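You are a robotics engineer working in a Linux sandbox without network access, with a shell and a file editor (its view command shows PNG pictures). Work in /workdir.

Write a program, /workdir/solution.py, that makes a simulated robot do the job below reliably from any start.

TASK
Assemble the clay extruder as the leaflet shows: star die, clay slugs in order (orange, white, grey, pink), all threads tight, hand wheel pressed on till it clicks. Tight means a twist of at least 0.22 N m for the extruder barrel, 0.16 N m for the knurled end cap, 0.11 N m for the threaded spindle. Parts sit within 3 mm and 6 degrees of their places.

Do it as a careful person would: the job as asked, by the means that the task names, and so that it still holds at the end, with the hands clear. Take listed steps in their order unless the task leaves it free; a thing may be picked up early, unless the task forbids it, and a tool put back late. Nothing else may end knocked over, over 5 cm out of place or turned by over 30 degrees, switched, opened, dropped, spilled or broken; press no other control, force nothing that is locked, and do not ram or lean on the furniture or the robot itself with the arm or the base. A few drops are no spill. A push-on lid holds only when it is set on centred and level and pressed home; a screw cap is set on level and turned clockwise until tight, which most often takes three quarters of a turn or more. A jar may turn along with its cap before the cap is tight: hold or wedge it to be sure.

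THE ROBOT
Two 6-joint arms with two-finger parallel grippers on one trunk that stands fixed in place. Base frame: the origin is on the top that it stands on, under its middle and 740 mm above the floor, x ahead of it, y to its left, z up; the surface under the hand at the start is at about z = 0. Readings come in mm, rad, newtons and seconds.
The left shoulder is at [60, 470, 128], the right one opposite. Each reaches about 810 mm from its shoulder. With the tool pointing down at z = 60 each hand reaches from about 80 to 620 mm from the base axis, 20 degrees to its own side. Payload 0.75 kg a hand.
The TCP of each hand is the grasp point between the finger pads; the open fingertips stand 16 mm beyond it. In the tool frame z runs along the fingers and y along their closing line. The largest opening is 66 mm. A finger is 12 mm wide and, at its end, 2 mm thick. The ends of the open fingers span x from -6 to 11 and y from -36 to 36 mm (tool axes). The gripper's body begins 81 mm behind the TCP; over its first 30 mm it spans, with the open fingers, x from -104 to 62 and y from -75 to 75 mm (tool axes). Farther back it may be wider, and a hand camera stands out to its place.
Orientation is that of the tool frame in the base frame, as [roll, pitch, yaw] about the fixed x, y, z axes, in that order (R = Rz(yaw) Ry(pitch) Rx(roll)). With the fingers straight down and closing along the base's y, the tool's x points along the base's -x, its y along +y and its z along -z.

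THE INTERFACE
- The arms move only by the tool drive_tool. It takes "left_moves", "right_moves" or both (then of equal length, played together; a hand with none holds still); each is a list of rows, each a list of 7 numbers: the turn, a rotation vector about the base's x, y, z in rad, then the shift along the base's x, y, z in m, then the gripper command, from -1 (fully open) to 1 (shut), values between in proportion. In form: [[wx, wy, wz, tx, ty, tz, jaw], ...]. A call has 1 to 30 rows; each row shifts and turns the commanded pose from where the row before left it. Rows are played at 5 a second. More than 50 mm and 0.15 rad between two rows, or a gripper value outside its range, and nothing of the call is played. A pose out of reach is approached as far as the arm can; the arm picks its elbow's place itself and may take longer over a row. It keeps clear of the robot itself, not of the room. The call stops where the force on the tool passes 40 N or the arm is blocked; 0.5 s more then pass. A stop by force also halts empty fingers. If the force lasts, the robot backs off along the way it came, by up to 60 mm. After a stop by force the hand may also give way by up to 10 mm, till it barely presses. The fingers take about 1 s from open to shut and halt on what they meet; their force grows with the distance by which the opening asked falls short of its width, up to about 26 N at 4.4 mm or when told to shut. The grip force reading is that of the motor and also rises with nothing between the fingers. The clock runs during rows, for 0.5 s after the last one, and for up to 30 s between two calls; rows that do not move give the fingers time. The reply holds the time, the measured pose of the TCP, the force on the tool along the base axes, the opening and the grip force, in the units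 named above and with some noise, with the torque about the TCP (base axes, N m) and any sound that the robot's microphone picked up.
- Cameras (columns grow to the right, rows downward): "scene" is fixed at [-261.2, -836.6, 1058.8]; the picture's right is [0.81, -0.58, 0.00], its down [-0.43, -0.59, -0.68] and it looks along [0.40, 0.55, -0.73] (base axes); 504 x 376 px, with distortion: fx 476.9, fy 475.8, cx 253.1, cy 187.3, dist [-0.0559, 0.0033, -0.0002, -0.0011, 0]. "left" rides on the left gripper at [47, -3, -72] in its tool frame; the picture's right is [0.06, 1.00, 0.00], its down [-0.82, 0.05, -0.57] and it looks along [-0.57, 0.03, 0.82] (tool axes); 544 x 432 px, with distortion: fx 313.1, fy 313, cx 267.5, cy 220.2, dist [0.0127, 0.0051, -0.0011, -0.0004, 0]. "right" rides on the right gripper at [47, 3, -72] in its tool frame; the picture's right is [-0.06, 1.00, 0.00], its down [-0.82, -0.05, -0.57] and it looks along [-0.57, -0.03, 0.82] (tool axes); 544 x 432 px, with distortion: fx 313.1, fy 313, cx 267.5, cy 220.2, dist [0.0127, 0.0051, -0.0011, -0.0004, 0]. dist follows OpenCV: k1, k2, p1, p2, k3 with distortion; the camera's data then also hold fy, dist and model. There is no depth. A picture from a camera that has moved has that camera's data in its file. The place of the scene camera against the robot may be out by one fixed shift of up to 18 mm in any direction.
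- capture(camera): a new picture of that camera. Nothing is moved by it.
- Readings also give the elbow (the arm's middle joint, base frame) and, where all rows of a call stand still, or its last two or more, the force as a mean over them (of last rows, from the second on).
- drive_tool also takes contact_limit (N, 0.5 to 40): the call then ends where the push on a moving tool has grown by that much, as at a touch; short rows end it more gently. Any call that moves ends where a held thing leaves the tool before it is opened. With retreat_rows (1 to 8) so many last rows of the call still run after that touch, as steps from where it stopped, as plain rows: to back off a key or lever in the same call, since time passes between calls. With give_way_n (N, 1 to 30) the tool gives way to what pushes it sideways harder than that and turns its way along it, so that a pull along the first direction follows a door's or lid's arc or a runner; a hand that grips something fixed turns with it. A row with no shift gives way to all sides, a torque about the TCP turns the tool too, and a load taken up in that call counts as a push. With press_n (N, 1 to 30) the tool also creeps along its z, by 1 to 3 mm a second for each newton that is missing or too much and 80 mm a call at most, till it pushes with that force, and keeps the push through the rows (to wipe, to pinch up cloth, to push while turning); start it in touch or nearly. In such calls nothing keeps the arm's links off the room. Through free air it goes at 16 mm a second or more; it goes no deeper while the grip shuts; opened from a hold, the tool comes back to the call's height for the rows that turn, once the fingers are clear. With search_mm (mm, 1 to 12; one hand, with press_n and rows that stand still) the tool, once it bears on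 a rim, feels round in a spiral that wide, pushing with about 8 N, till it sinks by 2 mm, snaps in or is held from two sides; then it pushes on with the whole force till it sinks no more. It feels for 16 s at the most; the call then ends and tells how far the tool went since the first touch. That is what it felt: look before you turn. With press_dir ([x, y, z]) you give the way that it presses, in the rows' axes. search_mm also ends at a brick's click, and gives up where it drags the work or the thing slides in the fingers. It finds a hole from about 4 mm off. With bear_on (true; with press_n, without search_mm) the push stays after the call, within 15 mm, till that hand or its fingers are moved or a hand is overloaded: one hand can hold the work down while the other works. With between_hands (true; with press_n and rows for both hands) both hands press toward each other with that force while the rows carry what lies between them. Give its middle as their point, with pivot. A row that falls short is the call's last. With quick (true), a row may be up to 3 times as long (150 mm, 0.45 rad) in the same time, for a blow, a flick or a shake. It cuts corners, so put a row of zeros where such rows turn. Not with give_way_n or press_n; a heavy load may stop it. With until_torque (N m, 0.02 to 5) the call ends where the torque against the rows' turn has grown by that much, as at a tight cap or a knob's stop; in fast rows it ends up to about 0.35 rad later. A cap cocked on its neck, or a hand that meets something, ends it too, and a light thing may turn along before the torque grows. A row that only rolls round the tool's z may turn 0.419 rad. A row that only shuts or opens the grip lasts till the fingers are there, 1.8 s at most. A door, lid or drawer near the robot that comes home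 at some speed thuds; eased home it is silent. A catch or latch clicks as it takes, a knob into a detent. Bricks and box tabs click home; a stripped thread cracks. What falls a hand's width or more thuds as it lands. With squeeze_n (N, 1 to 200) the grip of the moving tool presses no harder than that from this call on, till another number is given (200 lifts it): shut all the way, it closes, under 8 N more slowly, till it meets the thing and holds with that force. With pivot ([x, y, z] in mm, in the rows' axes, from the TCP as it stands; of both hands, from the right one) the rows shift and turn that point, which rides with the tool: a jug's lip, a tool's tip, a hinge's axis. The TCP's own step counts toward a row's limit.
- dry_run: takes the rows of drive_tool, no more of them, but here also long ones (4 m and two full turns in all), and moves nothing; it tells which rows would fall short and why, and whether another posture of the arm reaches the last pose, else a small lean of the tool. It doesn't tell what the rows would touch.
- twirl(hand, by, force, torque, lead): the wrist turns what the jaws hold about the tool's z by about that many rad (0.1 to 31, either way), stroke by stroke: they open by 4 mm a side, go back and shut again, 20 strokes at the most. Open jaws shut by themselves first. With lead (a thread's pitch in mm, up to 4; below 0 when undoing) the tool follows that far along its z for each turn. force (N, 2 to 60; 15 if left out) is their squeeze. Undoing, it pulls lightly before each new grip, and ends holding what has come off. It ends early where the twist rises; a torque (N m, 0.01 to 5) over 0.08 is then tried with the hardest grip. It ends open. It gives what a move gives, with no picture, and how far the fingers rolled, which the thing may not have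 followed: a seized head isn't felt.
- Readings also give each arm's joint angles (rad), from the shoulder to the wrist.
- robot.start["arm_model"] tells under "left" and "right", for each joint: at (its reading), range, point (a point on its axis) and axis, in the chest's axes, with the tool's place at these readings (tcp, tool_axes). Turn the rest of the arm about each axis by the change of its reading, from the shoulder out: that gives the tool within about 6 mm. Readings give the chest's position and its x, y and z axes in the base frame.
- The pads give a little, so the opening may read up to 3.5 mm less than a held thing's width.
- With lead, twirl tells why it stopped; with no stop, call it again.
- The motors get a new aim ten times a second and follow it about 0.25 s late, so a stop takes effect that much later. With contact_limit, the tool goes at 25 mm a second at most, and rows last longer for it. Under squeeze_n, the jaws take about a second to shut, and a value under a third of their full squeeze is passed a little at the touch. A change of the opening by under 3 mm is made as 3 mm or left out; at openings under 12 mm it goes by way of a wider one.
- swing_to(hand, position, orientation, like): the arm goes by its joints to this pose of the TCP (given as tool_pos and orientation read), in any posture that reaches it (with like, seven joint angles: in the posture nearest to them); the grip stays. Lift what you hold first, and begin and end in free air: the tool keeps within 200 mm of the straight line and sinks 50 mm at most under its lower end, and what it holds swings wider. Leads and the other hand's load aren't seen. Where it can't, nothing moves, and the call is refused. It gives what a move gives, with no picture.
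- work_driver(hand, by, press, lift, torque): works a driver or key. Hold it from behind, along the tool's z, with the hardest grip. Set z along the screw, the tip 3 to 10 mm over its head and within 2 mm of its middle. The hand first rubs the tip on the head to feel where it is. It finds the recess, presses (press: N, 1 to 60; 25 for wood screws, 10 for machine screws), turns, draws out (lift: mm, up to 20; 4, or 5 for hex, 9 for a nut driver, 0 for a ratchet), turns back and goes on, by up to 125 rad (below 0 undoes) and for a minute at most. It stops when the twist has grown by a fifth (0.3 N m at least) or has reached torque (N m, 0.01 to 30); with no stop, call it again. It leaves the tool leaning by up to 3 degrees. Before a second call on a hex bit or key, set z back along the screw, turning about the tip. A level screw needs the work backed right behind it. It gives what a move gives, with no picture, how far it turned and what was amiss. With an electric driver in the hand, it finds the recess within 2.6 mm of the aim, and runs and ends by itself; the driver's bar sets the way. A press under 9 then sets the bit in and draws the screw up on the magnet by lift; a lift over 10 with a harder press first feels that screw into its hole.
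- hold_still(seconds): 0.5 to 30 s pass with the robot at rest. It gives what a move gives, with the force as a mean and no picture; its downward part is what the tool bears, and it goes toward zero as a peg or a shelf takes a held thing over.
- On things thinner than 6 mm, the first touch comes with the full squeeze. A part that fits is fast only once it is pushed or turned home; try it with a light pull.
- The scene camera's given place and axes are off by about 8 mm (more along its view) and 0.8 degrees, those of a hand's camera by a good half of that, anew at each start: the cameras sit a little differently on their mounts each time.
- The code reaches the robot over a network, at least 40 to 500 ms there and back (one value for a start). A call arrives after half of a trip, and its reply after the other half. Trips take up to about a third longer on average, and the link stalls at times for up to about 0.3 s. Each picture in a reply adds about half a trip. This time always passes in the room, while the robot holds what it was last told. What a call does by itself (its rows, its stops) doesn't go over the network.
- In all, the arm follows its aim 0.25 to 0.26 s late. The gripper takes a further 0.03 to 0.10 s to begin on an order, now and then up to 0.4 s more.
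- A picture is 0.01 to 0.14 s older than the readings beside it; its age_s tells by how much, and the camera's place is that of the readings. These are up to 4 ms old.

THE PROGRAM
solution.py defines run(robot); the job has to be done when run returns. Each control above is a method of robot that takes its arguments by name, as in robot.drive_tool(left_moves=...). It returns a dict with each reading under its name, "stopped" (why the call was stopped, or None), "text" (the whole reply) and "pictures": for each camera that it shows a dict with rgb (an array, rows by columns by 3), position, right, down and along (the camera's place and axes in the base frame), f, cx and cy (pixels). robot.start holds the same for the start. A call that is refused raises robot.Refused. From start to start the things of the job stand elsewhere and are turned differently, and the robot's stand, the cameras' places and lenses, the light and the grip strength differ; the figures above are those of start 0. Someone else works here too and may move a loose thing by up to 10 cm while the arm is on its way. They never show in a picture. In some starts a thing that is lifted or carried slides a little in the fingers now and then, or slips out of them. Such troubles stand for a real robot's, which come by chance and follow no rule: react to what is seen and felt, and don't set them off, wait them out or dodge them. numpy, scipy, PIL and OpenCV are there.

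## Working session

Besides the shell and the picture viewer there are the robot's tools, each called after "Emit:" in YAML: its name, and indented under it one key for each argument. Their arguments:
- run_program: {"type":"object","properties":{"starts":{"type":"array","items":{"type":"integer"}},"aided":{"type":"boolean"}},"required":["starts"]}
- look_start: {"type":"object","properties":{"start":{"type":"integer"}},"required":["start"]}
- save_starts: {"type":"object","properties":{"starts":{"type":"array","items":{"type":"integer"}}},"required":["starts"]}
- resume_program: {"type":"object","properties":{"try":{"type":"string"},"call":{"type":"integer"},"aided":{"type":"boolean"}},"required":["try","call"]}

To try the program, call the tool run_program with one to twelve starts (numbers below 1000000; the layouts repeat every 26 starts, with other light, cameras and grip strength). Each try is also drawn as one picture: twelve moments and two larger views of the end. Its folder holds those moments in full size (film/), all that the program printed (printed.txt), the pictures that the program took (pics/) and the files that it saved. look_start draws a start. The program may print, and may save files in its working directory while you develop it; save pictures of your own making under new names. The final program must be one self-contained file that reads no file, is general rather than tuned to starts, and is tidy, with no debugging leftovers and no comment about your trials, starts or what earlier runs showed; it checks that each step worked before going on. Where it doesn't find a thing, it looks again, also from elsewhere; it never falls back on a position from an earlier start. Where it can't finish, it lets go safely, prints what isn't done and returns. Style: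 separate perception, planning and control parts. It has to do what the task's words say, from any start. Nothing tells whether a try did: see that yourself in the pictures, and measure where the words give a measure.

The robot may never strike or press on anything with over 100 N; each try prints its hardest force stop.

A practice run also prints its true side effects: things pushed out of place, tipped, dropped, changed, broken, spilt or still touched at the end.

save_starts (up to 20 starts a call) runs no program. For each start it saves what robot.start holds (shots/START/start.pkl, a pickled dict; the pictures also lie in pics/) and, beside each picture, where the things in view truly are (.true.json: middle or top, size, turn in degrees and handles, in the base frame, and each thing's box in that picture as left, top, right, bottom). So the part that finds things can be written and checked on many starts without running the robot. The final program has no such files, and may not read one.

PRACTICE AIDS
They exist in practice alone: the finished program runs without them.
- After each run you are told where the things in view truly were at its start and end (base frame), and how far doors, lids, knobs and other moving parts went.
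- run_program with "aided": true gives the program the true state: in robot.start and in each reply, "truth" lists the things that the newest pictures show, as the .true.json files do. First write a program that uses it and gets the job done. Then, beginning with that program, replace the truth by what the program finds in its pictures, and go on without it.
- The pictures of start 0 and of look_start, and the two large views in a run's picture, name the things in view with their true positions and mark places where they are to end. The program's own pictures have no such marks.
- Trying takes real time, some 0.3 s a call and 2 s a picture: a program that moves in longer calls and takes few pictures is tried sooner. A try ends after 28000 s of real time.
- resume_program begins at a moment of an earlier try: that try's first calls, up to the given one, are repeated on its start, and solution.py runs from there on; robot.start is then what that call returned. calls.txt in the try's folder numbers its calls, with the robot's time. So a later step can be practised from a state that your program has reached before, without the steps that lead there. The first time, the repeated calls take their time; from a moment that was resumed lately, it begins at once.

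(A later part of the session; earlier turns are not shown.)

View /workdir/runs/058_start92/film.png

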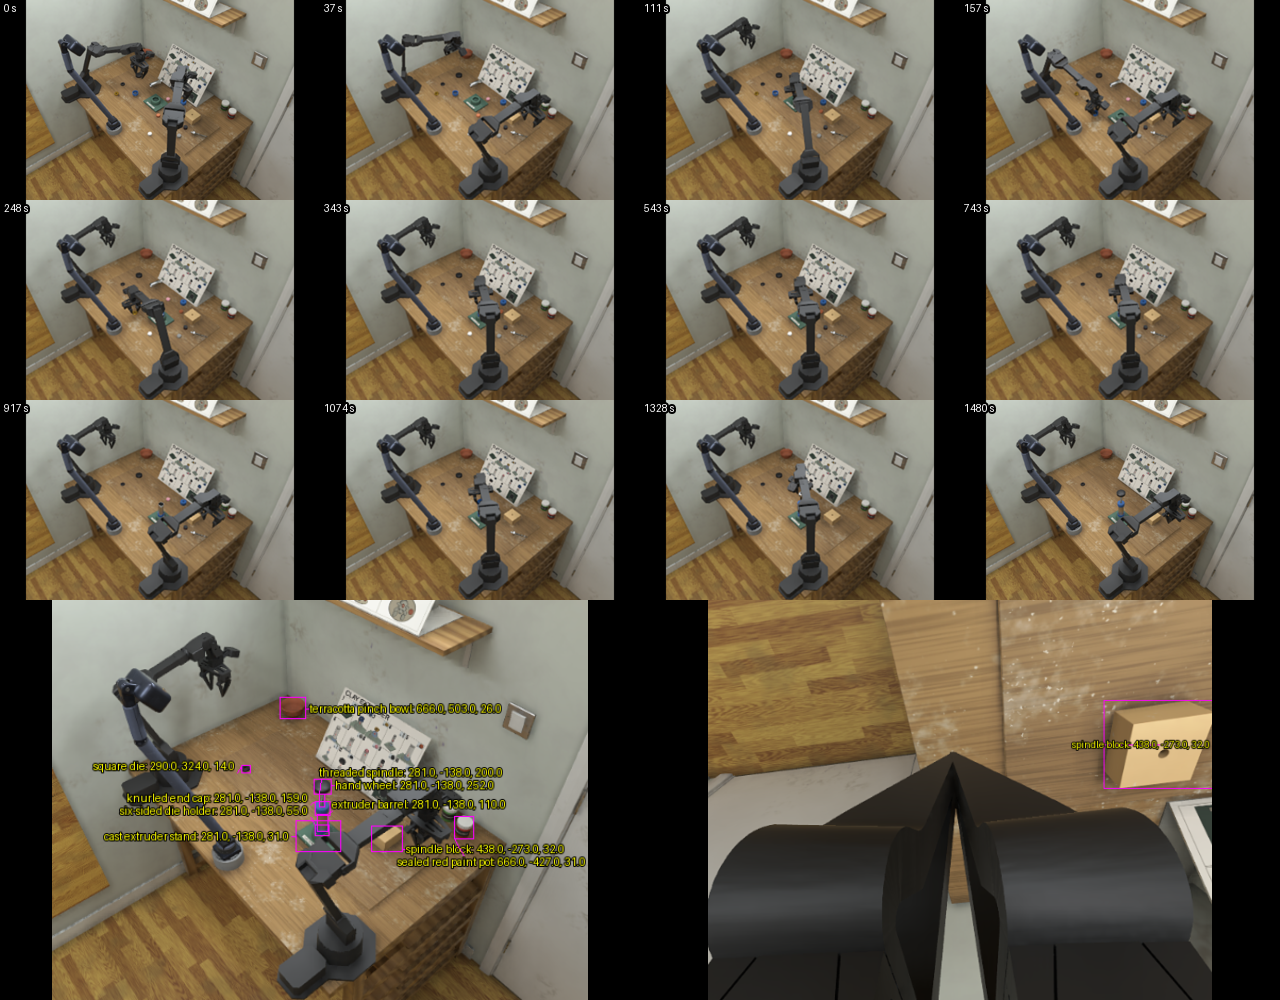

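```bash
cd /workdir/dev; grep -n "holder" ../runs/058_start88/log.txt | cut -c1-260 | head -12; cat src/60_plan.py
```

```text
1:FOUND shift 0 stand q0.59 !! at [349.   2.  33.]; block q0.96 !! at [ 441. -268.   31.]; holder q0.91 !! at [289. 160.  27.]; cap q0.97 !! at [485. -73.  20.]; star die q0.93 !! at [242. 239.  13.]; orange slug q0.79 !! at [296. 104.  17.]; pink slug q0.79 !
32:relay holder tool [290.  158.6  46.1] tilt 0.0 yaw 132.0 held [ 1.5  0.  37. ] tilt 0.0 yaw 180.0 66.0
33:hover holder left [288.2 160.3  99.1] tilt 0.5 yaw 131.7 seen [288.4 158.2   8.7] tilt 0.0 yaw -47.5 moved [-0.58 -1.47 -0.4 ] q 1.02 
40:set down holder standing [250.  20.   9.] tilt 0.0 yaw -12.0 [250.8  18.5  45.5] tilt 0.4 yaw 120.0
44:hover holder right [252.1  21.4  96.8] tilt 0.6 yaw -107.9 seen [251.   22.    8.5] tilt 0.0 yaw 72.1 moved [ 0.51  1.81 -0.52] q 1.00 
47:TROUBLE seat the die holder the fingers closed to 0 mm, which is not the width of the holder 
48:FOUND shift 0 stand q0.60 !! at [ 291. -136.   31.]; block q0.96 !! at [ 440. -269.   31.]; holder q0.89 !! at [304. -17.  27.]; cap q0.91 !! at [484. -75.  20.]; star die q0.95 !! at [241. 238.  13.]; orange slug q0.74 !! at [295. 103.  17.]; pink slug q0.
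49:hover holder right [304.3 -16.9 102. ] tilt 1.1 yaw -119.7 seen [303.9 -16.    9. ] tilt 0.0 yaw 60.2 moved [ 0.27  0.86 -0.66] q 0.97 
66:  holder -0.6162417367839979 tool [ 292.7 -134.2   72.7] tilt 0.3 yaw -123.6 F [0.51, 1.52, 4.62] M [-0.06, -0.08, 0.02] op 43.2
67:  gauge holder [ 0.57  0.32 -1.17] was 0.0 0.73 
69:DONE seat the die holder
87:  aim holder [ 292.5 -135.3   35.9] tilt 0.0 yaw 87.8 moved [ 0.98  0.07 -1.1 ] 0.77 


# ======================================================================================
# Planning: room to move
# ======================================================================================

HOVER = 55.0  # the hand looks at a thing from so far back along its approach
MOST_LEAN = 58 * DEG
WIDE_BOARD = box((-169, 169), (-444, 444), (0, 9))  # the board with a margin for the fingers
POST = [cylinder(53, 0, 72), cylinder(36, 72, 132), Solid(np.vstack([ring(25, 120), ring(25, 580) - [170, 0, 0]]))]
ARM_FOOT = [Solid(np.vstack([ring(110, 0, 8), ring(110, 15, 8)]) @ rot_z(np.pi / 8)), cylinder(70, 15, 75), cylinder(60, 75, 170)]


@lru_cache
def hand_spheres(opening):
    """Spheres (x, y, z, radius) that cover the fingers, gripper and camera, in the tool frame."""
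    spheres = []
    for back in (0, 7, 15, 25, 37, 50, 65, 80):
        for x, y in itertools.product((-1.5 - 0.37 * back, PAD_X, 9 + 0.19 * back), (0.1 * back, 2 + 0.46 * back)):
            spheres += [(x, side * (opening / 2 + y), FINGERTIP - back, 0) for side in (1, -1)]
    spheres += itertools.product(np.linspace(-97, 55, 9), np.linspace(-68, 68, 8), (-88, -108), [11])
    spheres += [(50, -12, -80, 24), (50, 12, -80, 24), (0, 0, -140, 55), (0, 0, -190, 45)]
    return np.array(spheres, float)


def load_spheres(name, held):
    """Points about a held part, in the tool frame."""
    part = PARTS[name]
    points = np.vstack([ring(part.width / 2, z, 8) for z in np.linspace(0, part.height, 2 + int(part.height / 25))])
    return np.c_[apply(held, points), np.zeros(len(points))]


class Scene:
    """Where the things are believed to be, and what else stands on the table."""

    def __init__(self):
        self.poses = {}
        self.clutter = np.zeros((0, 3))  # points on things that are no part of the job
        self.assembled = {}  # the parts that are on the stand, and how far above their seats
        self.reserved = np.zeros((0, 3))  # x, y and radius of discs where nothing is to be set down
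        self.ruled_out = []  # names and places where the fingers found nothing
        self.ends_known = {}  # parts with like ends, of which it has turned out which is the foot, and their last axes
        self.quality = {}  #DEV

    def middle(self, name):
        return apply(self.poses[name], [0, 0, height_of(name) / 2])

    def top(self, name):
        return apply(self.poses[name], [0, 0, height_of(name)])

    def seat(self, name):
        return shifted(self.poses["stand"], PARTS[name].seat * UP)

    def mount(self, name, above=0.0):
        """Notes that a part is on the stand, so far above its seat."""
        self.assembled[name] = above
        self.poses[name] = shifted(self.seat(name), above * UP)

    def remove(self, name):
        """Notes that a part has left its place, and tells where that was."""
        self.assembled.pop(name, None)
        if name in self.ends_known:
            self.ends_known[name] = self.poses[name][:3, 2]
        return self.poses.pop(name)

    def move(self, name, T):
        """Notes a thing's new pose; the whole extruder goes with any of its parts."""
        if name in self.assembled:
            name, T = "stand", shifted(self.poses["stand"], (T - self.poses[name])[:3, 3] * [1, 1, 0])
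        self.poses[name] = shifted(T, (self.level(T[:3, 3]) - T[2, 3]) * UP)
        for part, above in self.assembled.items():
            self.mount(part, above)

    def loose(self):
        return [name for name in TINTS if name not in self.assembled]

    def inside(self, under, point):
        """How far a point lies inside the outline of the board, the block or the stand's plate."""
        return float((SHAPES[under][0].high[:2] - np.abs(apply(inverse(self.poses[under]), point)[..., :2])).min())

    def way_off(self, under, point):
        """The level direction that leads over the nearest edge of the board or the stand's plate."""
        local = apply(inverse(self.poses[under]), point)[:2]
        axis = (SHAPES[under][0].high[:2] - np.abs(local)).argmin()
        return self.poses[under][:3, axis] * np.sign(local[axis])

    def level(self, point, name=None):
        """The height at which a thing rests over a point."""
        for under in ("stand", "block", "board") if name in PARTS else ("board",):
            if under in self.poses and self.inside(under, point) > 0:
                return self.poses[under][2, 3] + SHAPES[under][0].high[2]
        return 0.0

    def sunk(self, name, T):
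        """How deep a pose would have a loose part reach into the board or the stand's plate."""
        corners = apply(T, np.vstack([solid.corners for solid in SHAPES[name]]))
        return max([(SHAPES[under][0].high - np.abs(apply(inverse(self.poses[under]), corners))).min(1).max()
                    for under in ("board", "stand") if under in self.poses and name in PARTS], default=0.0)

    def bodies(self, ignore=()):
        things = [(SHAPES[name], T) for name, T in self.poses.items() if name not in (*ignore, "board")]
        return things + [(POST, pose())] + [(ARM_FOOT, pose([60, y, 0])) for y in (-470, 470)]

    def gaps(self, spheres, ignore=()):
        """The least distance of some spheres from the things, and from the table or board."""
        centres, radii = spheres[:, :3], spheres[:, 3]
        to_things = 50.0
        for shape, T in self.bodies(ignore):
            local = (centres - T[:3, 3]) @ T[:3, :3]
            for solid in shape:
                near = np.maximum(solid.low - local, local - solid.high).max(1) - radii < to_things
                if near.any():
                    to_things = min(to_things, (solid.distance(local[near]) - radii[near]).min())
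        low = centres[:, 2] - radii < 100
        if len(self.clutter) and low.any():
            to_things = min(to_things, (cdist(centres[low], self.clutter).min(1) - radii[low]).min())
        heights = centres[:, 2]
        if "board" in self.poses:
            heights = np.minimum(heights, WIDE_BOARD.distance(apply(inverse(self.poses["board"]), centres)))
        return to_things, (heights - radii).min()

    def room(self, kin, q, spheres, ignore=()):
        """Gaps of an arm in some posture, with spheres that ride on its tool."""
        elbow, wrist, tool = kin.chain(q)
        forearm = np.c_[np.linspace(wrist, elbow, 8), np.full(8, 38.0)]
        return self.gaps(np.vstack([np.c_[apply(tool, spheres[:, :3]), spheres[:, 3]], forearm]), ignore)


def backed_off(T, distance):
    return shifted(T, -distance * T[:3, 2])


def raised(q, angle):
    """A posture with the arm swung up about the shoulder and the hand kept as it points."""
    return q + angle * np.array([0, -1, 0, 0, np.cos(q[3]), 0])


def plan_route(scene, kin, start, goal, spheres):
    """Postures that lead from start to goal through free air, with more room the farther from both."""
    def margin(q):
        return min(scene.room(kin, q, spheres))

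    def free(path, wanted):
        for a, b in zip([start, *path], path):
            for q in np.linspace(a, b, 2 + int(np.abs(b - a) @ [500, 500, 400, 150, 200, 60] / 22))[1:]:
                here = kin.tool(q)[:3, 3]
                needed = min(wanted, *(gap - 1 + wanted * np.linalg.norm(here - end) / 120 for end, gap in ends))
                if kin.ease(q) < min(0.0, kin.ease(start), kin.ease(goal)) - 0.04 or margin(q) < needed:
                    return False
        return True

    def hub(q, radius, height):
        return kin.joints(kin.around_shoulder(q[0], radius, height))

    ends = [(kin.tool(q)[:3, 3], margin(q)) for q in (start, goal)]
    if ends[1][1] < 0:
        raise Trouble("there is no room for the hand where it has to go")
    lifts = sorted(itertools.product((0, 0.1, 0.22, 0.36), repeat=2), key=sum)
    paths = [[raised(start, a), raised(goal, b), goal] for a, b in lifts]
    for (radius, height), (a, b) in itertools.product(((260, 280), (200, 330), (300, 370)), lifts[::3]):
        paths.append([raised(start, a), hub(start, radius, height), hub(goal, radius, height), raised(goal, b), goal])
    for wanted, path in itertools.product((22, 8), paths):
        if free(path, wanted):
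            return path
    raise Trouble("no free way was found for the hand")


def outlooks(scene, kin, point, distance=290.0):
    """Up to three tool poses from which a hand's camera sees a point and what lies about it."""
    sight = kin.mount[:3, 3] + distance * unit(np.array([-0.4, 0, 1]))
    spheres = hand_spheres(FULL_OPENING)
    for turn in (0, 50, -50):
        for lean in (-15, 0, 15, 30):
            R = pointing_down(kin.bearing(point)[0] + turn * DEG, lean * DEG)
            T = pose(point - R @ sight, R)
            if kin.reaches(T) and min(scene.room(kin, kin.joints(T), spheres)) > 15:
                yield T
                break


# ======================================================================================
# Planning: grasps and places
# ======================================================================================

SINKING = 1.0  # a part ends so much deeper in the fingers than they were aimed
SPINS = np.arange(0, 360, 15) * DEG
# The ways to set a part down, the best first. A squat part that is let go leaning falls onto its foot.
ATTITUDES = ("standing", "leaning", "lying", "as held")


@dataclass
class Grasp:
    kin: Kinematics
    tool: np.ndarray  # in the base frame
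    held: np.ndarray  # the part in the tool frame
    opening: float


def opening_for(name):
    return min(PARTS[name].width + 16, FULL_OPENING)


def hold_from_above(name, x=PAD_X / 2):
    return pose([x, 0, FINGERTIP + PARTS[name].tips], rot_y(np.pi))


def held_squarely(name, held):
    miss = np.abs(held - hold_from_above(name))[:3, 3]
    return angle_between(held[:3, 2], -UP) < 6 * DEG and miss[0] < 4.5 and miss[2] < 3


def width_in_pads(name, held):
    return SHAFT if name == "spindle" and apply(inverse(held), 8 * UP)[2] < 72 else PARTS[name].width


@cache
def holds(name):
    """Ways to hold a part: its pose in the tool frame and how poor the hold is."""
    ways = [(hold_from_above(name), 0.0)]
    for slant in np.array([12, 22, 32, 45, 55, 65, 78, 90, 125, 135, 145]) * DEG:
        for way, (rank, height), depth in itertools.product((1, -1), enumerate(PARTS[name].side_holds), (5, 10, 13)):
            held = pose([PAD_X, 0, depth], rot_y(np.pi + way * slant)) @ pose([0, 0, -height])
            hand = apply(inverse(held), hand_spheres(width_in_pads(name, held))[:, :3])
            if name != "spindle" or height > 72 or SHAPES[name][1].distance(hand).min() > 5:
                ways.append((held, 0.3 * rank + 0.1 * (depth - 5)))
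    return ways


def lean_of(tool):
    return angle_between(tool[:3, 2], -UP)


def strain(kin, q):
    """How awkward a posture is."""
    return 0.25 * abs(q[5]) + 0.4 * abs(q[3]) + 3 * max(0.0, 0.25 - kin.ease(q))


def least_gap(scene, kin, tool, spheres, ignore, back):
    """The least gap while the hand comes in along a line, or None where that cannot be done."""
    least = 50.0
    for share in (0, 0.35, 1):
        q = kin.joints(shifted(tool, share * back))
        if kin.ease(q) <= 0:
            return None
        to_things, to_table = scene.room(kin, q, spheres, ignore)
        if to_things < 3 or to_table < 1.5:
            return None
        least = min(least, to_things)
    return least


def find_grasps(scene, kins, name, ways):
    """Yields the grasps with which these arms can take a part in some of its holds, the best first."""
    part, queue = PARTS[name], []
    ends = [scene.poses[name]]
    if part.either_way_up and name not in scene.ends_known and not on_end(ends[0]):
        ends.append(upended(name, ends[0]))
    spun_ends = [T @ pose(R=rot_z(spin * DEG)) for T in ends for spin in range(0, 360, 12)]
    for held, poor in ways:
        for tool in np.array(spun_ends) @ inverse(held):
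            for kin in kins if lean_of(tool) < MOST_LEAN else ():
                q = kin.joints(tool)
                for spare in (24, 12) if kin.ease(q) > 0 else ():
                    opening = min(width_in_pads(name, held) + spare, FULL_OPENING)
                    cost = poor + lean_of(tool) + 3 * abs(tool[2, 1]) + strain(kin, q) + 0.05 * (24 - spare)
                    heapq.heappush(queue, (cost, len(queue), False, Grasp(kin, tool, held, opening)))
    while queue:
        cost, number, checked, grasp = heapq.heappop(queue)
        if checked:
            yield grasp
            continue
        gap = least_gap(scene, grasp.kin, grasp.tool, hand_spheres(grasp.opening), [name], -HOVER * grasp.tool[:3, 2])
        if gap is not None:
            heapq.heappush(queue, (cost + 0.15 * max(0.0, 12 - gap), number, True, grasp))


def stands_in_block(scene, name):
    return "block" in scene.poses and np.linalg.norm(scene.poses[name][:3, 3] - scene.poses["block"][:3, 3]) < 15


def ready_grasp(scene, kin, name):
    """A grasp with which an arm can take a part straight to the extruder; None if there is none."""
    if tilt_of(scene.poses[name]) > 6 * DEG:
        return None
    return next(find_grasps(scene, [kin], name, [(shifted(hold_from_above(name), SINKING * UP), 0.0)]), None)


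def plan_release(scene, kin, name, held, places, ignore=(), rise=30.0):
    """Of some places for a held part, the one that the hand gets to best; None if there is none."""
    spheres = hand_spheres(opening_for(name))
    options = [(place, place @ inverse(held), kin.joints(place @ inverse(held))) for place in places]
    for place, tool, _ in sorted((o for o in options if kin.ease(o[2]) > 0), key=lambda o: strain(kin, o[2])):
        if all(least_gap(scene, kin, tool, spheres, [name, *ignore], back) for back in (rise * UP, -35 * tool[:3, 2])):
            return place
    return None


def at_rest(name, held, attitude):
    """A held part in one of the ATTITUDES on the ground at the origin, with the hand as upright as can be."""
    R = pointing_down(0) @ held[:3, :3]
    lying = unit(R[:, 2] * [1, 1, 0]) + 0.11 * UP * (name == "spindle")
    axis = {"standing": UP, "leaning": UP + 0.45 * lying, "lying": lying, "as held": R[:, 2]}[attitude]
    T = pose(R=turn_onto(R[:, 2], axis) @ R) @ pose([0, 0, -height_of(name) / 2])
    lowest = min(apply(T, solid.corners)[:, 2].min() for solid in SHAPES[name])
    return shifted(T, -min(lowest, T[2, 3]) * UP)


def free_spots(scene, name, radius, kins):
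    """Level places on the board or table with room for a part, the handiest for these arms first."""
    spots = []
    for x, y in itertools.product(np.arange(110, 480, 20.0), np.arange(-440, 450, 20.0)):
        point = np.array([x, y, scene.level([x, y, 0])])
        far = [kin.bearing(point)[1] for kin in kins]
        if max(far) < 600 and abs(scene.inside("board", point)) > radius + 14:
            gap = min([scene.gaps(np.array([[x, y, point[2] + 8, radius]]), [name])[0],
                       *(np.linalg.norm(scene.reserved[:, :2] - point[:2], axis=1) - scene.reserved[:, 2] - radius)])
            if gap > 16:
                cost = sum(max(0.0, r - 470) + max(0.0, 300 - r) + 0.05 * r for r in far)
                spots.append((cost + 2 * max(0.0, 45 - gap) + max(0.0, 190 - x) + max(0.0, abs(y) - 330), len(spots), point))
    return [point for *_, point in sorted(spots)]


def plan_place(scene, kin, name, held, fitter, attitude):
    """Where an arm can set a held part down so that the fitting arm can go on with it; None if nowhere."""
    part, rest = PARTS[name], at_rest(name, held, attitude)
    tool, spheres = rest @ inverse(held), hand_spheres(opening_for(name))
    drop = max(0.0, 1.6 - (apply(tool, spheres[:, :3])[:, 2] - spheres[:, 3]).min())
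    if lean_of(tool) > MOST_LEAN or (drop > 2.5 and attitude != "as held") or (attitude == "leaning" and name in BALANCE):
        return None
    if attitude == "standing" and name == "spindle":
        foot, in_view = apply(scene.poses["block"], BLOCK_FLOOR * UP), held[0, 3] < 15
        return plan_release(scene, kin, name, held, [pose(foot, rot_z(s)) @ rest for s in SPINS if in_view], rise=70.0)
    stands = attitude in ("standing", "leaning")
    radius = part.width / 2 if stands else max(part.width, part.height) / 2
    for point in free_spots(scene, name, radius, (kin, fitter))[:25]:
        places = [pose(point + drop * UP, rot_z(spin)) @ rest for spin in SPINS]
        if attitude == "lying":  # a part that lies with its foot away from the shoulder is the easiest to stand up
            places = [T for T in places if angle_between(T[:3, 2], (fitter.shoulder - point) * [1, 1, 0]) < 50 * DEG]
        place = plan_release(scene, kin, name, held, places)
        stood = [pose(point, rot_z(spin)) for spin in SPINS]
        if place is not None and (not stands or
                                  plan_release(scene, fitter, name, hold_from_above(name), stood, rise=HOVER) is not None):
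            return place
    return None


def plan_relay(scene, kins, fitter, name):
    """A grasp by which a part can be stood up for the fitting arm, or else be laid down for it."""
    for attitude in ATTITUDES[:3]:
        ways = [way for way in holds(name) if lean_of(at_rest(name, way[0], attitude) @ inverse(way[0])) < MOST_LEAN]
        tried = set()
        for grasp in find_grasps(scene, kins, name, ways):
            key = grasp.kin.mirror, grasp.held.tobytes()
            if key not in tried:
                tried.add(key)
                if plan_place(scene, grasp.kin, name, grasp.held, fitter, attitude) is not None:
                    return grasp
    raise Trouble(f"no hand can take the {name} where it lies")


def plan_side_look(scene, kin, tool, spheres):
    """A tool pose above and beside this one, from where the camera sees past what is held."""
    for rise, aside in ((25, 45), (25, -45), (45, 45), (45, -45)):
        T = shifted(tool, rise * UP + tool[:3, :3] @ [-5, aside, 0])
        if kin.ease(kin.joints(T)) > -0.05 and min(scene.room(kin, kin.joints(T), spheres)) > 10:
            return T
    raise Trouble("there is no room to look at where the part goes")


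def plan_peek(scene, kin, point, spheres):
    """A tool pose whose camera looks straight down into an opening."""
    for height, turn in itertools.product((95, 120), (0, 60, -60, 110, -110)):
        R = pointing_down(kin.bearing(point)[0] + turn * DEG, -20 * DEG)
        T = pose(point + height * UP - R @ kin.mount[:3, 3], R)
        if kin.reaches(T) and min(scene.room(kin, kin.joints(T), spheres)) > 8:
            return T
    raise Trouble("there is no room to look into the extruder")


# ======================================================================================
# Planning: the stand's place
# ======================================================================================

BUILD_REACH = 450.0  # up to here from its shoulder, an arm gets upright over the whole extruder
BLOCK_ROOM = 135.0  # the hand needs so much between extruder and block
POCKET_PLAY = 12.0  # shut fingers go so far in the stand's pocket before they push


def can_build(scene, kin, point, margin=0.0):
    return (280 + margin < kin.bearing(point)[1] < BUILD_REACH - margin and point[0] > 200
            and np.linalg.norm(point[:2] - scene.poses["block"][:2, 3]) > BLOCK_ROOM + margin)


def plan_slide(scene, kin):
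    """Where to slide the stand so that an arm can build on it, and the parts that are in the way."""
    stand = scene.poses["stand"]
    plate = apply(stand, SHAPES["stand"][0].corners[::2])
    outlines = {name: apply(T, np.vstack([solid.edges[::3, :3] for solid in SHAPES[name]]))
                for name, T in scene.poses.items() if name not in ("stand", "board", *scene.assembled)}
    outlines["clutter"] = np.vstack([scene.clutter, ring(55, 0)])
    options = []
    for x, y in itertools.product(np.arange(200, 480, 10.0), np.arange(-440, 450, 10.0)):
        goal = np.array([x, y, stand[2, 3]])
        there = plate + goal - stand[:3, 3]
        if can_build(scene, kin, goal, 15) and scene.inside("board", there) > -5:
            sides = ConvexHull(np.vstack([plate, there])[:, :2]).equations
            gaps = {name: (points[:, :2] @ sides[:, :2].T + sides[:, 2]).max(1).min() for name, points in outlines.items()}
            in_way = [name for name in PARTS if gaps.get(name, np.inf) < 15]
            fixed = min(gap for name, gap in gaps.items() if name not in PARTS)
            cost = (len(in_way) + np.linalg.norm(goal - stand[:3, 3]) / 200 + max(0.0, kin.bearing(goal)[1] - 400) / 50
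                    + max(0.0, 30 - fixed) / 10 + max(0.0, 10 - scene.inside("board", there)) / 10)
            if fixed > 10:
                options.append((cost, len(options), goal, sorted(in_way, key=gaps.get, reverse=True)))
    if not options:
        raise Trouble("there is no place within reach that the stand can be slid to")
    return min(options)[2:]


def plan_push(scene, kins, goal):
    """An arm, its pose with shut fingers in the stand's pocket, and how far it can push towards a goal."""
    start = scene.top("stand")
    way = (goal - start) * [1, 1, 0]
    spheres, best = hand_spheres(0), (0.0, None, None)
    for lean, turn, kin in itertools.product((0, 10, 20), (180, 0, 150, -150, 30, -30, 60, -60), kins):
        first = backed_off(pose(start - 13 * UP, pointing_down(math.atan2(way[1], way[0]) + turn * DEG, lean * DEG)), FINGERTIP)
        share = 0.0
        if least_gap(scene, kin, first, spheres, ["stand"], HOVER * UP):
            while share < 1 and least_gap(scene, kin, shifted(first, (share + 0.125) * way + 25 * unit(way)),
                                          spheres, ["stand"], HOVER * UP):
                share += 0.125
        if share > best[0]:
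            best = share, kin, first
    share, kin, first = best
    if kin is None:
        raise Trouble("no hand gets to the stand")
    return kin, first, share * way
```

```bash
cd /workdir/dev; cat src/50_find.py
```

```text
# ======================================================================================
# Perception: colours
# ======================================================================================

TINTS = {"stand": "green", "block": "pine", "holder": "blue", "cap": "blue", "star die": "gold", "orange slug": "orange",
         "pink slug": "pink", "wheel": "dark", "square die": "dark", "piston": "dark", "white slug": "pale",
         "grey slug": "pale", "barrel": "steel", "spindle": "steel"}  # the easiest to find come first
PALE_SLUGS = ("white slug", "grey slug")
MAP_STEP = 2.5
MAP_RANGE = (30, 700), (-560, 520)


def ramp(x, low, high):
    return np.clip((x - low) / (high - low), 0, 1)


def against_wood(view):
    """Redness, blueness and lightness of each pixel, as logarithms against the wood about it."""
    if view.colours is None:
        r, g, b = cv2.split(np.log(view.smooth + 6))
        red, blue = r - g, b - g
        warm = (red > 0.08) & (blue < -0.15) & (view.open_area > 0)
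        if warm.any():
            red, blue = red - np.median(red[warm]), blue - np.median(blue[warm])
        wood = (np.hypot(red, blue) < 0.06) * view.open_area.astype(np.float32) + 1e-4
        total, count = (cv2.GaussianBlur(cv2.resize(a, None, fx=1 / 8, fy=1 / 8, interpolation=cv2.INTER_AREA), (0, 0), 6)
                        for a in (g * wood, wood))
        view.colours = cv2.merge([red, blue, g - cv2.resize(total / count, g.shape[::-1])])
    return view.colours


def share_of(tint, colours):
    """How much some colours have of a tint, from 0 to 1."""
    red, blue, light = np.moveaxis(colours, -1, 0)
    cool, green = blue - red, ramp(-red - blue, 0.08, 0.18) * ramp(-red, 0.26, 0.36)
    neutral = ramp(cool, 0.85, 0.7) * (1 - green)
    plain = neutral * ramp(cool, 0.25, 0.42) * ramp(red, -0.04, -0.13)
    return {
        "green": lambda: green,
        "blue": lambda: ramp(cool, 0.7, 0.95) * (1 - green),
        "pink": lambda: ramp(red + blue, 0.17, 0.28) * ramp(blue, 0.2, 0.3) * ramp(cool, 0.7, 0.6),
        "orange": lambda: ramp(red + 0.4 * blue, 0.05, 0.14) * ramp(blue, 0.25, 0.17),
        "gold": lambda: np.maximum(ramp(blue, -0.1, -0.25),
                                   0.7 * ramp(light, 0.2, 0.35) * ramp(red, -0.08, -0.15) * ramp(red + blue, 0.12, 0.02)),
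        "dark": lambda: plain * ramp(light, 0.03, -0.12),
        "pale": lambda: plain * ramp(light, -0.08, 0.06),
        "bright": lambda: plain * ramp(light, -0.3, -0.1),
        "steel": lambda: neutral * ramp(cool, 0.1, 0.35),
        "pine": lambda: ramp(light, 0.15, 0.35) * ramp(np.abs(blue), 0.2, 0.1),
        "shade": lambda: ramp(light, -0.2, -0.5),
        "any": lambda: ramp(np.hypot(red, blue), 0.08, 0.2),
        "odd": lambda: np.maximum(ramp(np.hypot(red, blue), 0.12, 0.25) * ramp(light, 0.1, -0.05),
                                  ramp(np.hypot(red, blue), 0.3, 0.4)),
    }[tint]()


def looks(name, T, eye_height=np.inf):
    """The shape and the tint by which a thing is known.

    From above, an upright barrel mirrors the table, but for its mouth, and an overturned holder shows its bright sole.
    """
    if name == "barrel" and on_end(T) and eye_height > 150:
        return BARREL_MOUTHS[int(T[2, 2] > 0)], "shade"
    if name == "holder" and on_end(T) and T[2, 2] < 0:
        return HOLDER_SOLE, "bright"
    return SHAPES[name], TINTS[name]


def silhouette(shape, T, view):
    mask = np.zeros(view.open_area.shape, np.uint8)
    for solid in shape:
        corners = apply(T, solid.corners)
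        if ((corners - view.eye) @ view.camera[:3, 2]).min() < 15:
            corners = np.vstack([corners, apply(T, solid.edges[:, :3])])
            corners = corners[(corners - view.eye) @ view.camera[:3, 2] > 15]
        if len(corners) > 2:
            cv2.fillConvexPoly(mask, cv2.convexHull(np.round(view.project(corners, distorted=False)).astype(np.int32)), 1)
    return mask


def unexplained(scene, view, ignore=()):
    """The pixels that show neither the robot nor any of the things that have been found."""
    covered = sum(silhouette(shape, T, view) for shape, T in scene.bodies(ignore))
    return view.open_area * (cv2.dilate(covered, np.ones((5, 5))) == 0)


def tint_contrast(name, T, views):
    """How much more of its tint there is within a thing's outline than in a band about it.

    Glare makes any top pale, so burnt-out pixels count only for the pale slugs, whose flanks must have no colour.
    """
    shape, own = looks(name, T, min((view.eye[2] for view in views), default=np.inf))
    areas = [np.zeros((0, 4))], [np.zeros((0, 4))]
    for view in views:
        mask = silhouette(shape, T, view)
        for pixels, area in zip(areas, (cv2.erode(mask, np.ones((3, 3))), cv2.dilate(mask, np.ones((15, 15))) - mask)):
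            area = (area & view.open_area) > 0
            pixels.append(np.c_[against_wood(view)[area], view.smooth[area, 1]])

    def contrast(tint):
        means = []
        for pixels in map(np.vstack, areas):
            weights = np.maximum(ramp(pixels[:, 3], 245, 225), 1.0 if tint in ("pale", "bright") else 0.04)
            means.append(weights @ share_of(tint, pixels[:, :3]) / max(weights.sum(), 1))
        return means[0] - 0.7 * means[1]
    return contrast(own) - (own == "pale") * max(0.0, contrast("pink"), contrast("orange"))


def exposures(views):
    """How bright each picture is against the others (as a logarithm), from the wood that they share."""
    grid = ground_grid((100, 520), (-440, 440), 8.0, BOARD[2]).reshape(-1, 3)
    logs = np.full((len(views), len(grid)), np.nan)
    for row, view in zip(logs, views):
        uv = view.project(grid)
        green, off_wood = sample(view.smooth, uv)[:, 1], np.hypot(*sample(against_wood(view), uv).T[:2])
        good = view.shows(uv) & (green < 240) & (off_wood < 0.15) & (np.linalg.norm(grid - view.eye, axis=1) < 450)
        row[good] = np.log(green[good] + 6)
    each, rows = np.eye(len(views)), [np.r_[np.ones(len(views)), 0]]
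    for i, j in itertools.combinations(range(len(views)), 2):
        steps = (logs[i] - logs[j])[np.isfinite(logs[i] - logs[j])]
        if len(steps) > 30:
            rows.append(np.sqrt(len(steps)) * np.r_[each[i] - each[j], np.median(steps)])
    return dict(zip(views, np.linalg.lstsq(np.array(rows)[:, :-1], np.array(rows)[:, -1], rcond=None)[0]))


def slug_top(T):
    return apply(T, 8 * UP) + np.vstack([ring(radius, 8, 12) for radius in (3, 6)])


def lightness(T, exposure):
    """How light a slug's upper side is, against the wood about it and in itself."""
    clear, burnt = [], []
    for view in best_views(list(exposure), "white slug", T, 8):
        uv = view.project(slug_top(T))
        if view.shows(uv).all():
            green = np.median(sample(view.smooth, uv)[:, 1])
            value = np.median(sample(against_wood(view), uv)[:, 2]) + 2 * (np.log(green + 6) - exposure[view])
            (clear if green < 246 else burnt).append(value)
    return np.median(clear) if clear else max(burnt, default=0.0) + 0.3


def tint_from_above(views, masks, tint, z):
    """A map of the table with a tint's mean over all views at one height, and the views' weight."""
    grid = ground_grid(*MAP_RANGE, MAP_STEP, z)
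    total, weights = np.zeros((2, *grid.shape[:2]), np.float32)
    for view, mask in zip(views, masks):
        uv = view.project(grid).astype(np.float32)
        weight = cv2.remap(mask, uv, None, cv2.INTER_NEAREST) * ramp(np.linalg.norm(grid - view.eye, axis=-1), 600, 250)
        seen = weight > 0
        total[seen] += weight[seen] * share_of(tint, cv2.remap(against_wood(view), uv, None, cv2.INTER_LINEAR)[seen])
        weights += weight
    return grid, total / (weights + 0.05), weights


# ======================================================================================
# Perception: finding the things
# ======================================================================================


def about_middle(name, middle, R):
    return pose(middle, R) @ pose([0, 0, -height_of(name) / 2])


def resting(name, point, R, level):
    """The pose of a thing that is turned by R and touches a level, with its middle over a point."""
    T = about_middle(name, [*point[:2], 0], R)
    lowest = min(apply(T, solid.corners)[:, 2].min() for solid in SHAPES[name])
    return shifted(T, (level - min(lowest, T[2, 3])) * UP)


def lying(yaw, name=None):
    return rot_z(yaw * DEG) @ rot_y((83.5 if name == "spindle" else 90) * DEG)


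def laid(scene, name, T):
    """How a long part comes to rest on the board, the table or both, where a pose has it lie."""
    along, slopes = np.linspace(0, height_of(name), 55), np.linspace(-0.4, 0.4, 81)
    floors = np.array([scene.level(apply(T, at * UP), name) + max(
        solid.high[0] for solid in SHAPES[name] if solid.low[2] <= at <= solid.high[2]) for at in along])
    heights = (floors - slopes[:, None] * (along - BALANCE[name])).max(1)
    R = turn_onto(T[:3, 2], unit(T[:3, 2] * [1, 1, 0]) + slopes[heights.argmin()] * UP) @ T[:3, :3]
    return pose([*apply(T, BALANCE[name] * UP)[:2], heights.min()], R) @ pose(-BALANCE[name] * UP)


def outlines_from_above(name):
    """Sets of orientations in which a thing may rest and looks alike from above, each with the height to look at."""
    if name == "barrel":
        return [([lying(yaw) for yaw in range(0, 180, 6)], 26), ([np.eye(3)], 102)]
    if name == "spindle":
        return [([lying(yaw, name) for yaw in range(0, 360, 5)], 18)]
    if name == "holder":
        return [([np.eye(3)], 36), ([rot_y(np.pi)], 40)]
    turns = [rot_z(yaw * DEG) for yaw in range(0, {"stand": 180, "block": 90}.get(name, 1), 10)]
    return [(turns, {"block": 50, "star die": 14, "square die": 16}.get(name, 23))]


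def footprint(name, R):
    """A filter that answers to a thing's outline from above, with nothing like it about."""
    outlines = [apply(about_middle(name, [0, 0, 0], R), solid.corners)[:, :2] / MAP_STEP for solid in SHAPES[name]]
    half = int(max(np.abs(o).max() for o in outlines)) + 7
    mask = np.zeros((2 * half + 1,) * 2, np.uint8)
    for outline in outlines:
        cv2.fillConvexPoly(mask, cv2.convexHull(np.round(outline[:, ::-1] + half).astype(np.int32)), 1)
    band = cv2.dilate(mask, np.ones((11, 11))) - cv2.dilate(mask, np.ones((3, 3)))
    return (mask / mask.sum() - band / band.sum()).astype(np.float32)


def within_reach(points):
    """Which points of the table lie where a hand can get to."""
    x, y = points[..., 0], np.abs(points[..., 1])
    return (np.hypot(x - 60, y - 470) < 720) & (np.hypot(x, y) > 85) & (x < 645) & (y < 525) & ((x > 180) | (y < 345))


def guesses(scene, name, map_of, tint=None, lower=0):
    """Rough poses where the maps of the table show a thing's outline, in its own tint or another."""
    for turns, height in outlines_from_above(name):
        grid, votes, _ = map_of(tint or looks(name, pose(R=turns[0]))[1], height - lower)
        answers = np.array([cv2.filter2D(votes, -1, footprint(name, R)) for R in turns])
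        best = answers.max(0) * within_reach(grid)
        peaks = np.argwhere((best == cv2.dilate(best, np.ones((13, 13)))) & (best > max(0.12, 0.35 * best.max())))
        for row, col in sorted(peaks, key=lambda p: -best[tuple(p)])[:6]:
            point = grid[row, col].astype(float)
            yield resting(name, point, turns[answers[:, row, col].argmax()], scene.level(point, name))
    if name == "spindle" and "block" in scene.poses:
        yield pose(apply(scene.poses["block"], BLOCK_FLOOR * UP))


def attitudes(scene, name, T, slack):
    """The ways in which a thing may rest near a guess: a pose, how far off it may be, and how likely it is."""
    middle, width = apply(T, [0, 0, height_of(name) / 2]), 2 * max(solid.high[0] for solid in SHAPES[name])
    level = scene.level(middle, name)
    if name not in PARTS:
        yield T, (slack, slack, 0.5, 0, 0, 1.3 * slack * (name != "square die")), 1.0
    elif name in BALANCE and on_end(T):
        yield T, (slack, slack, 0.5, 0, 0, 0), 1.0
    elif name in BALANCE:
        yield laid(scene, name, T), (2.2 * slack, slack, 0.7, 0, 0.7, 4), 1.0
        yield T, (2.2 * slack, slack, 0.6 * slack, 0, 0.8 * slack, 4), 0.8
        if "stand" in scene.poses and scene.inside("stand", middle) > -40:  # it may be propped up on the stand
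            yield shifted(T, 9 * UP), (2.2 * slack, slack, 0.8 * slack, 0, slack, 4), 0.8
            inwards = unit((scene.middle("stand") - middle) * [1, 1, 0])
            for slope, way, rise in itertools.product((0.35, 0.6, 0.9), (1, -1)[:1 + (name == "spindle")], (0, 10)):
                R = turn_onto(UP, way * (inwards + slope * UP))
                yield resting(name, middle, R, scene.poses["stand"][2, 3] + rise), (2 * slack, slack, 3, 0, 5, 9), 0.95
    else:
        yield resting(name, middle, np.eye(3), level), (slack, slack, 0.5, 0, 0, 0), 1.0
        if not PARTS[name].either_way_up:
            yield resting(name, middle, rot_y(np.pi), level), (slack, slack, 0.5, 0, 0, 0), 1.0
        for under in ("board", "stand"):
            if under in scene.poses and abs(scene.inside(under, middle)) < width / 2 + 3:
                low = scene.poses[under][2, 3]
                other = low if level > low + 3 else low + SHAPES[under][0].high[2]
                yield resting(name, middle, np.eye(3), other), (slack, slack, 0.5, 0, 0, 0), 1.0
                for slope in (20, 31, 42):
                    R = turn_onto(np.array([1.0, 0, 0]), scene.way_off(under, middle)) @ rot_y(slope * DEG)
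                    yield resting(name, middle, R, low), (slack, slack, 0.7, 1.5, 5, 0), 0.96
        for yaw in range(0, 180 if PARTS[name].either_way_up else 360, 30) if name != "star die" else ():
            yield resting(name, middle, lying(yaw), level), (slack, slack, 1, 0, 0, 15), 0.85 if name in SLUGS else 0.7


def best_views(views, name, T, count=5):
    """The views that show most of a thing from nearest by."""
    points = apply(T, np.vstack([solid.corners for solid in SHAPES[name]]))

    def merit(view):
        return view.shows(view.project(points)).mean() / np.linalg.norm(points.mean(0) - view.eye)
    return sorted((v for v in views if merit(v) > 0), key=merit, reverse=True)[:count]


def refine(scene, name, guess, views, slack, doubt=None):
    """Fits a thing that rests within slack mm of a guess: its pose and how well it fits.

    With a doubt, the guess's own tilt is preferred, and others count only for that share.
    """
    middle = apply(guess, [0, 0, height_of(name) / 2])
    views, fits = best_views(views, name, guess), []
    others = [(SHAPES[n], T) for n, T in scene.poses.items()
              if n not in (name, "board") and np.linalg.norm(T[:2, 3] - middle[:2]) < 130]
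    ways = list(attitudes(scene, name, guess, slack))
    if doubt is not None:
        ways = [(guess, (*ways[0][1][:3], 0, 0, 4), 1.0)] + [
            (T, spread, likely * (0.95 if T[:3, 2] @ guess[:3, 2] < -0.99 else doubt)) for T, spread, likely in ways]
    for T, spread, likely in ways:
        about = pose(apply(T, [0, 0, height_of(name) / 2]), rot_z(math.atan2(T[1, 2], T[0, 2])))
        T, support = fit_shape(SHAPES[name], T, views, spread, others, about, TINTS[name])
        fits.append((support * likely * (0.6 if scene.sunk(name, T) > 5 else 1.0), len(fits), T))
    support, _, T = max(fits)
    return T, support * float(ramp(tint_contrast(name, T, views), 0.0, 0.45))


def find_board(specks, views):
    """The board's pose, roughly from the heights of the table's specks, then from its edges."""
    high = specks[:, 2] > BOARD[2] / 2
    centres = ground_grid((250, 450), (-150, 150), 4.0, 0.0).reshape(-1, 3).astype(float)
    wrong = (np.all(np.abs(specks[:, :2] - centres[:, None, :2]) < BOARD[:2] / 2, axis=2) != high).sum(1)
    return fit_shape(SHAPES["board"], pose(centres[wrong <= wrong.min() + 2].mean(0)), views, (10, 16, 0, 0, 0, 2))[0]


def find_leaflet(views):
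    """The leaflet's pose, from the wide pale face behind the board; None if it isn't seen."""
    grid, votes, _ = tint_from_above(views, [view.open_area for view in views], "pale", 3.0)
    width, depth = int(420 / MAP_STEP), int(25 / MAP_STEP)
    step = np.full((2 * depth + 1, width + 2 * depth + 1), -1.0, np.float32)
    step[depth:, depth:-depth] = 1
    answer = cv2.filter2D(votes, -1, step / (width * depth))
    row, col = np.unravel_index(answer.argmax(), answer.shape)
    if answer[row, col] < 0.2:
        return None
    return fit_shape(SHAPES["leaflet"], pose([*grid[row, col, :2], 0]), views, (6, 10, 0, 0, 0, 3))[0]


def find_group(scene, views, names, also_on=(), least=0.33):
    """Finds things of one tint, the best fits first, where nothing else is known to be."""
    masks = [unexplained(scene, view, also_on) for view in views]
    map_of = cache(partial(tint_from_above, views, masks))
    for way in (None, 0), (None, 13), ("any", 0), (None, -40):  # only its flanks may show the tint, or it may lie high
        fits = [(name, *refine(scene, name, T, views, 5))
                for name in names if name not in scene.poses for T in guesses(scene, name, map_of, *way)]
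        scene.fits = getattr(scene, 'fits', []) + fits  #DEV
        for name, T, quality in sorted(fits, key=lambda fit: -fit[2]):
            middle = apply(T, [0, 0, height_of(name) / 2])
            ruled_out = any(n == name and np.linalg.norm(middle - place) < 15 for n, place in scene.ruled_out)
            if quality > least and name not in scene.poses and not ruled_out and scene.gaps(np.r_[middle, 0][None])[0] > 3:
                scene.poses[name] = T
                scene.quality[name] = quality  #DEV
        least = max(least, 0.4)


def find_things(scene, views, names):
    """Looks for these things in the views and enters those that it finds in the scene."""
    if "stand" in names and scene.assembled:
        bare = Scene()
        bare.poses["board"] = scene.poses["board"]
        find_group(bare, views, ["stand"])
        scene.move("stand", bare.poses.get("stand", scene.poses["stand"]))
        names = [name for name in names if name != "stand"]
    for name in set(names) & set(scene.poses):
        scene.remove(name)
    for _, group in itertools.groupby((n for n in TINTS if n in names), key=lambda n: (TINTS[n], n == "spindle")):
        find_group(scene, views, list(group))
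    for name in names:
        if name in PARTS and name not in scene.poses and name != "spindle":  # the stand's label looks like the spindle
            find_group(scene, views, [name], also_on=["stand"], least=0.45)
    for name, axis in scene.ends_known.items():
        if name in names and name in scene.poses and axis @ scene.poses[name][:3, 2] < 0:
            scene.poses[name] = upended(name, scene.poses[name])
    if set(PALE_SLUGS) <= set(names):  # they can be told apart only side by side
        found = [scene.poses.pop(name) for name in PALE_SLUGS if name in scene.poses]
        if len(found) == 2:
            scene.lights = [lightness(T, exposures(views)) / 3 for T in found]  #DEV
            scene.poses.update(zip(PALE_SLUGS, sorted(found, key=partial(lightness, exposure=exposures(views)), reverse=True)))


def find_clutter(scene, views):
    """Points on whatever else stands on the table."""
    grid, votes, weights = tint_from_above(views, [unexplained(scene, view) for view in views], "odd", 30.0)
    solid = cv2.morphologyEx(((votes > 0.75) & (weights > 0.5)).astype(np.uint8), cv2.MORPH_OPEN, np.ones((7, 7)))
    points = grid[::4, ::4][solid[::4, ::4] > 0].astype(float)
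    points = np.array([p for p in points if scene.gaps(np.r_[p, 0][None])[0] > 15]).reshape(-1, 3)
    return np.vstack([points + [0, 0, rise] for rise in (-15, 10, 35)])
```

```bash
cd /workdir/runs; cat 0[45]*/log.txt | grep "^TROUBLE" | sed -E 's/[0-9]+/N/g; s/TROUBLE (put the [a-z ]+ in|screw the [a-z]+ tight|seat the die holder|press the hand wheel on|bring the stand within reach|find the parts) //' | cut -c1-90 | sort | uniq -c | sort -rn | head -50; ls -d 0[45]* | wc -l; df -h /workdir | tail -1
```

```text
     20 the barrel is not on the holder 
     10 the barrel slipped out of the right hand 
      7 the thread of the barrel does not catch 
      7 the left arm cannot reach [N. -N.  N.] 
      6 the cap slipped out of the right hand 
      5 the star die does not go into the holder 
      5 the mouth of the barrel 
      5 no hand can take the grey slug where it lies 
      5 TROUBLE holder the holder cannot be seen
      4 the star die slipped out of the right hand 
      4 the cap does not reach its thread 
      4 no hand can take the star die where it lies 
      3 the spindle slipped out of the right hand 
      3 the spindle does not go into the block 
      3 the holder slipped out of the right hand 
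      3 the barrel slipped out of the left hand 
      2 the white slug slipped out of the right hand 
      2 the grey slug slipped out of the right hand 
      2 the fingers closed to N mm, which is not the width of the holder 
      2 something holds the left hand N mm off its place 
      2 no free way was found for the hand 
      2 TROUBLE wheel the wheel cannot be seen
      2 TROUBLE wheel stopped in row N (right hand): the force on the tool passed its limit at N N
      2 TROUBLE fake wheel the wheel slipped out of the left hand
      1 the wheel slipped out of the left hand 
      1 the pink slug slipped out of the right hand 
      1 the orange slug slipped out of the right hand 
      1 the orange slug could not be taken squarely 
      1 the holder slipped out of the left hand 
      1 the holder is not where it was 
      1 the holder has stuck above its seat 
      1 the fingers closed to N mm, which is not the width of the pink slug 
      1 the barrel does not reach its thread 
      1 the barrel 
      1 something holds the right hand N mm off its place 
      1 row N (right hand): the force on the tool passed its limit at N N (the readings are from a
      1 TROUBLE holder the holder could not be taken squarely
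      1 TROUBLE fake holder the holder slipped out of the left hand
82
/dev/vda        252G   13G   69G  16% /
```

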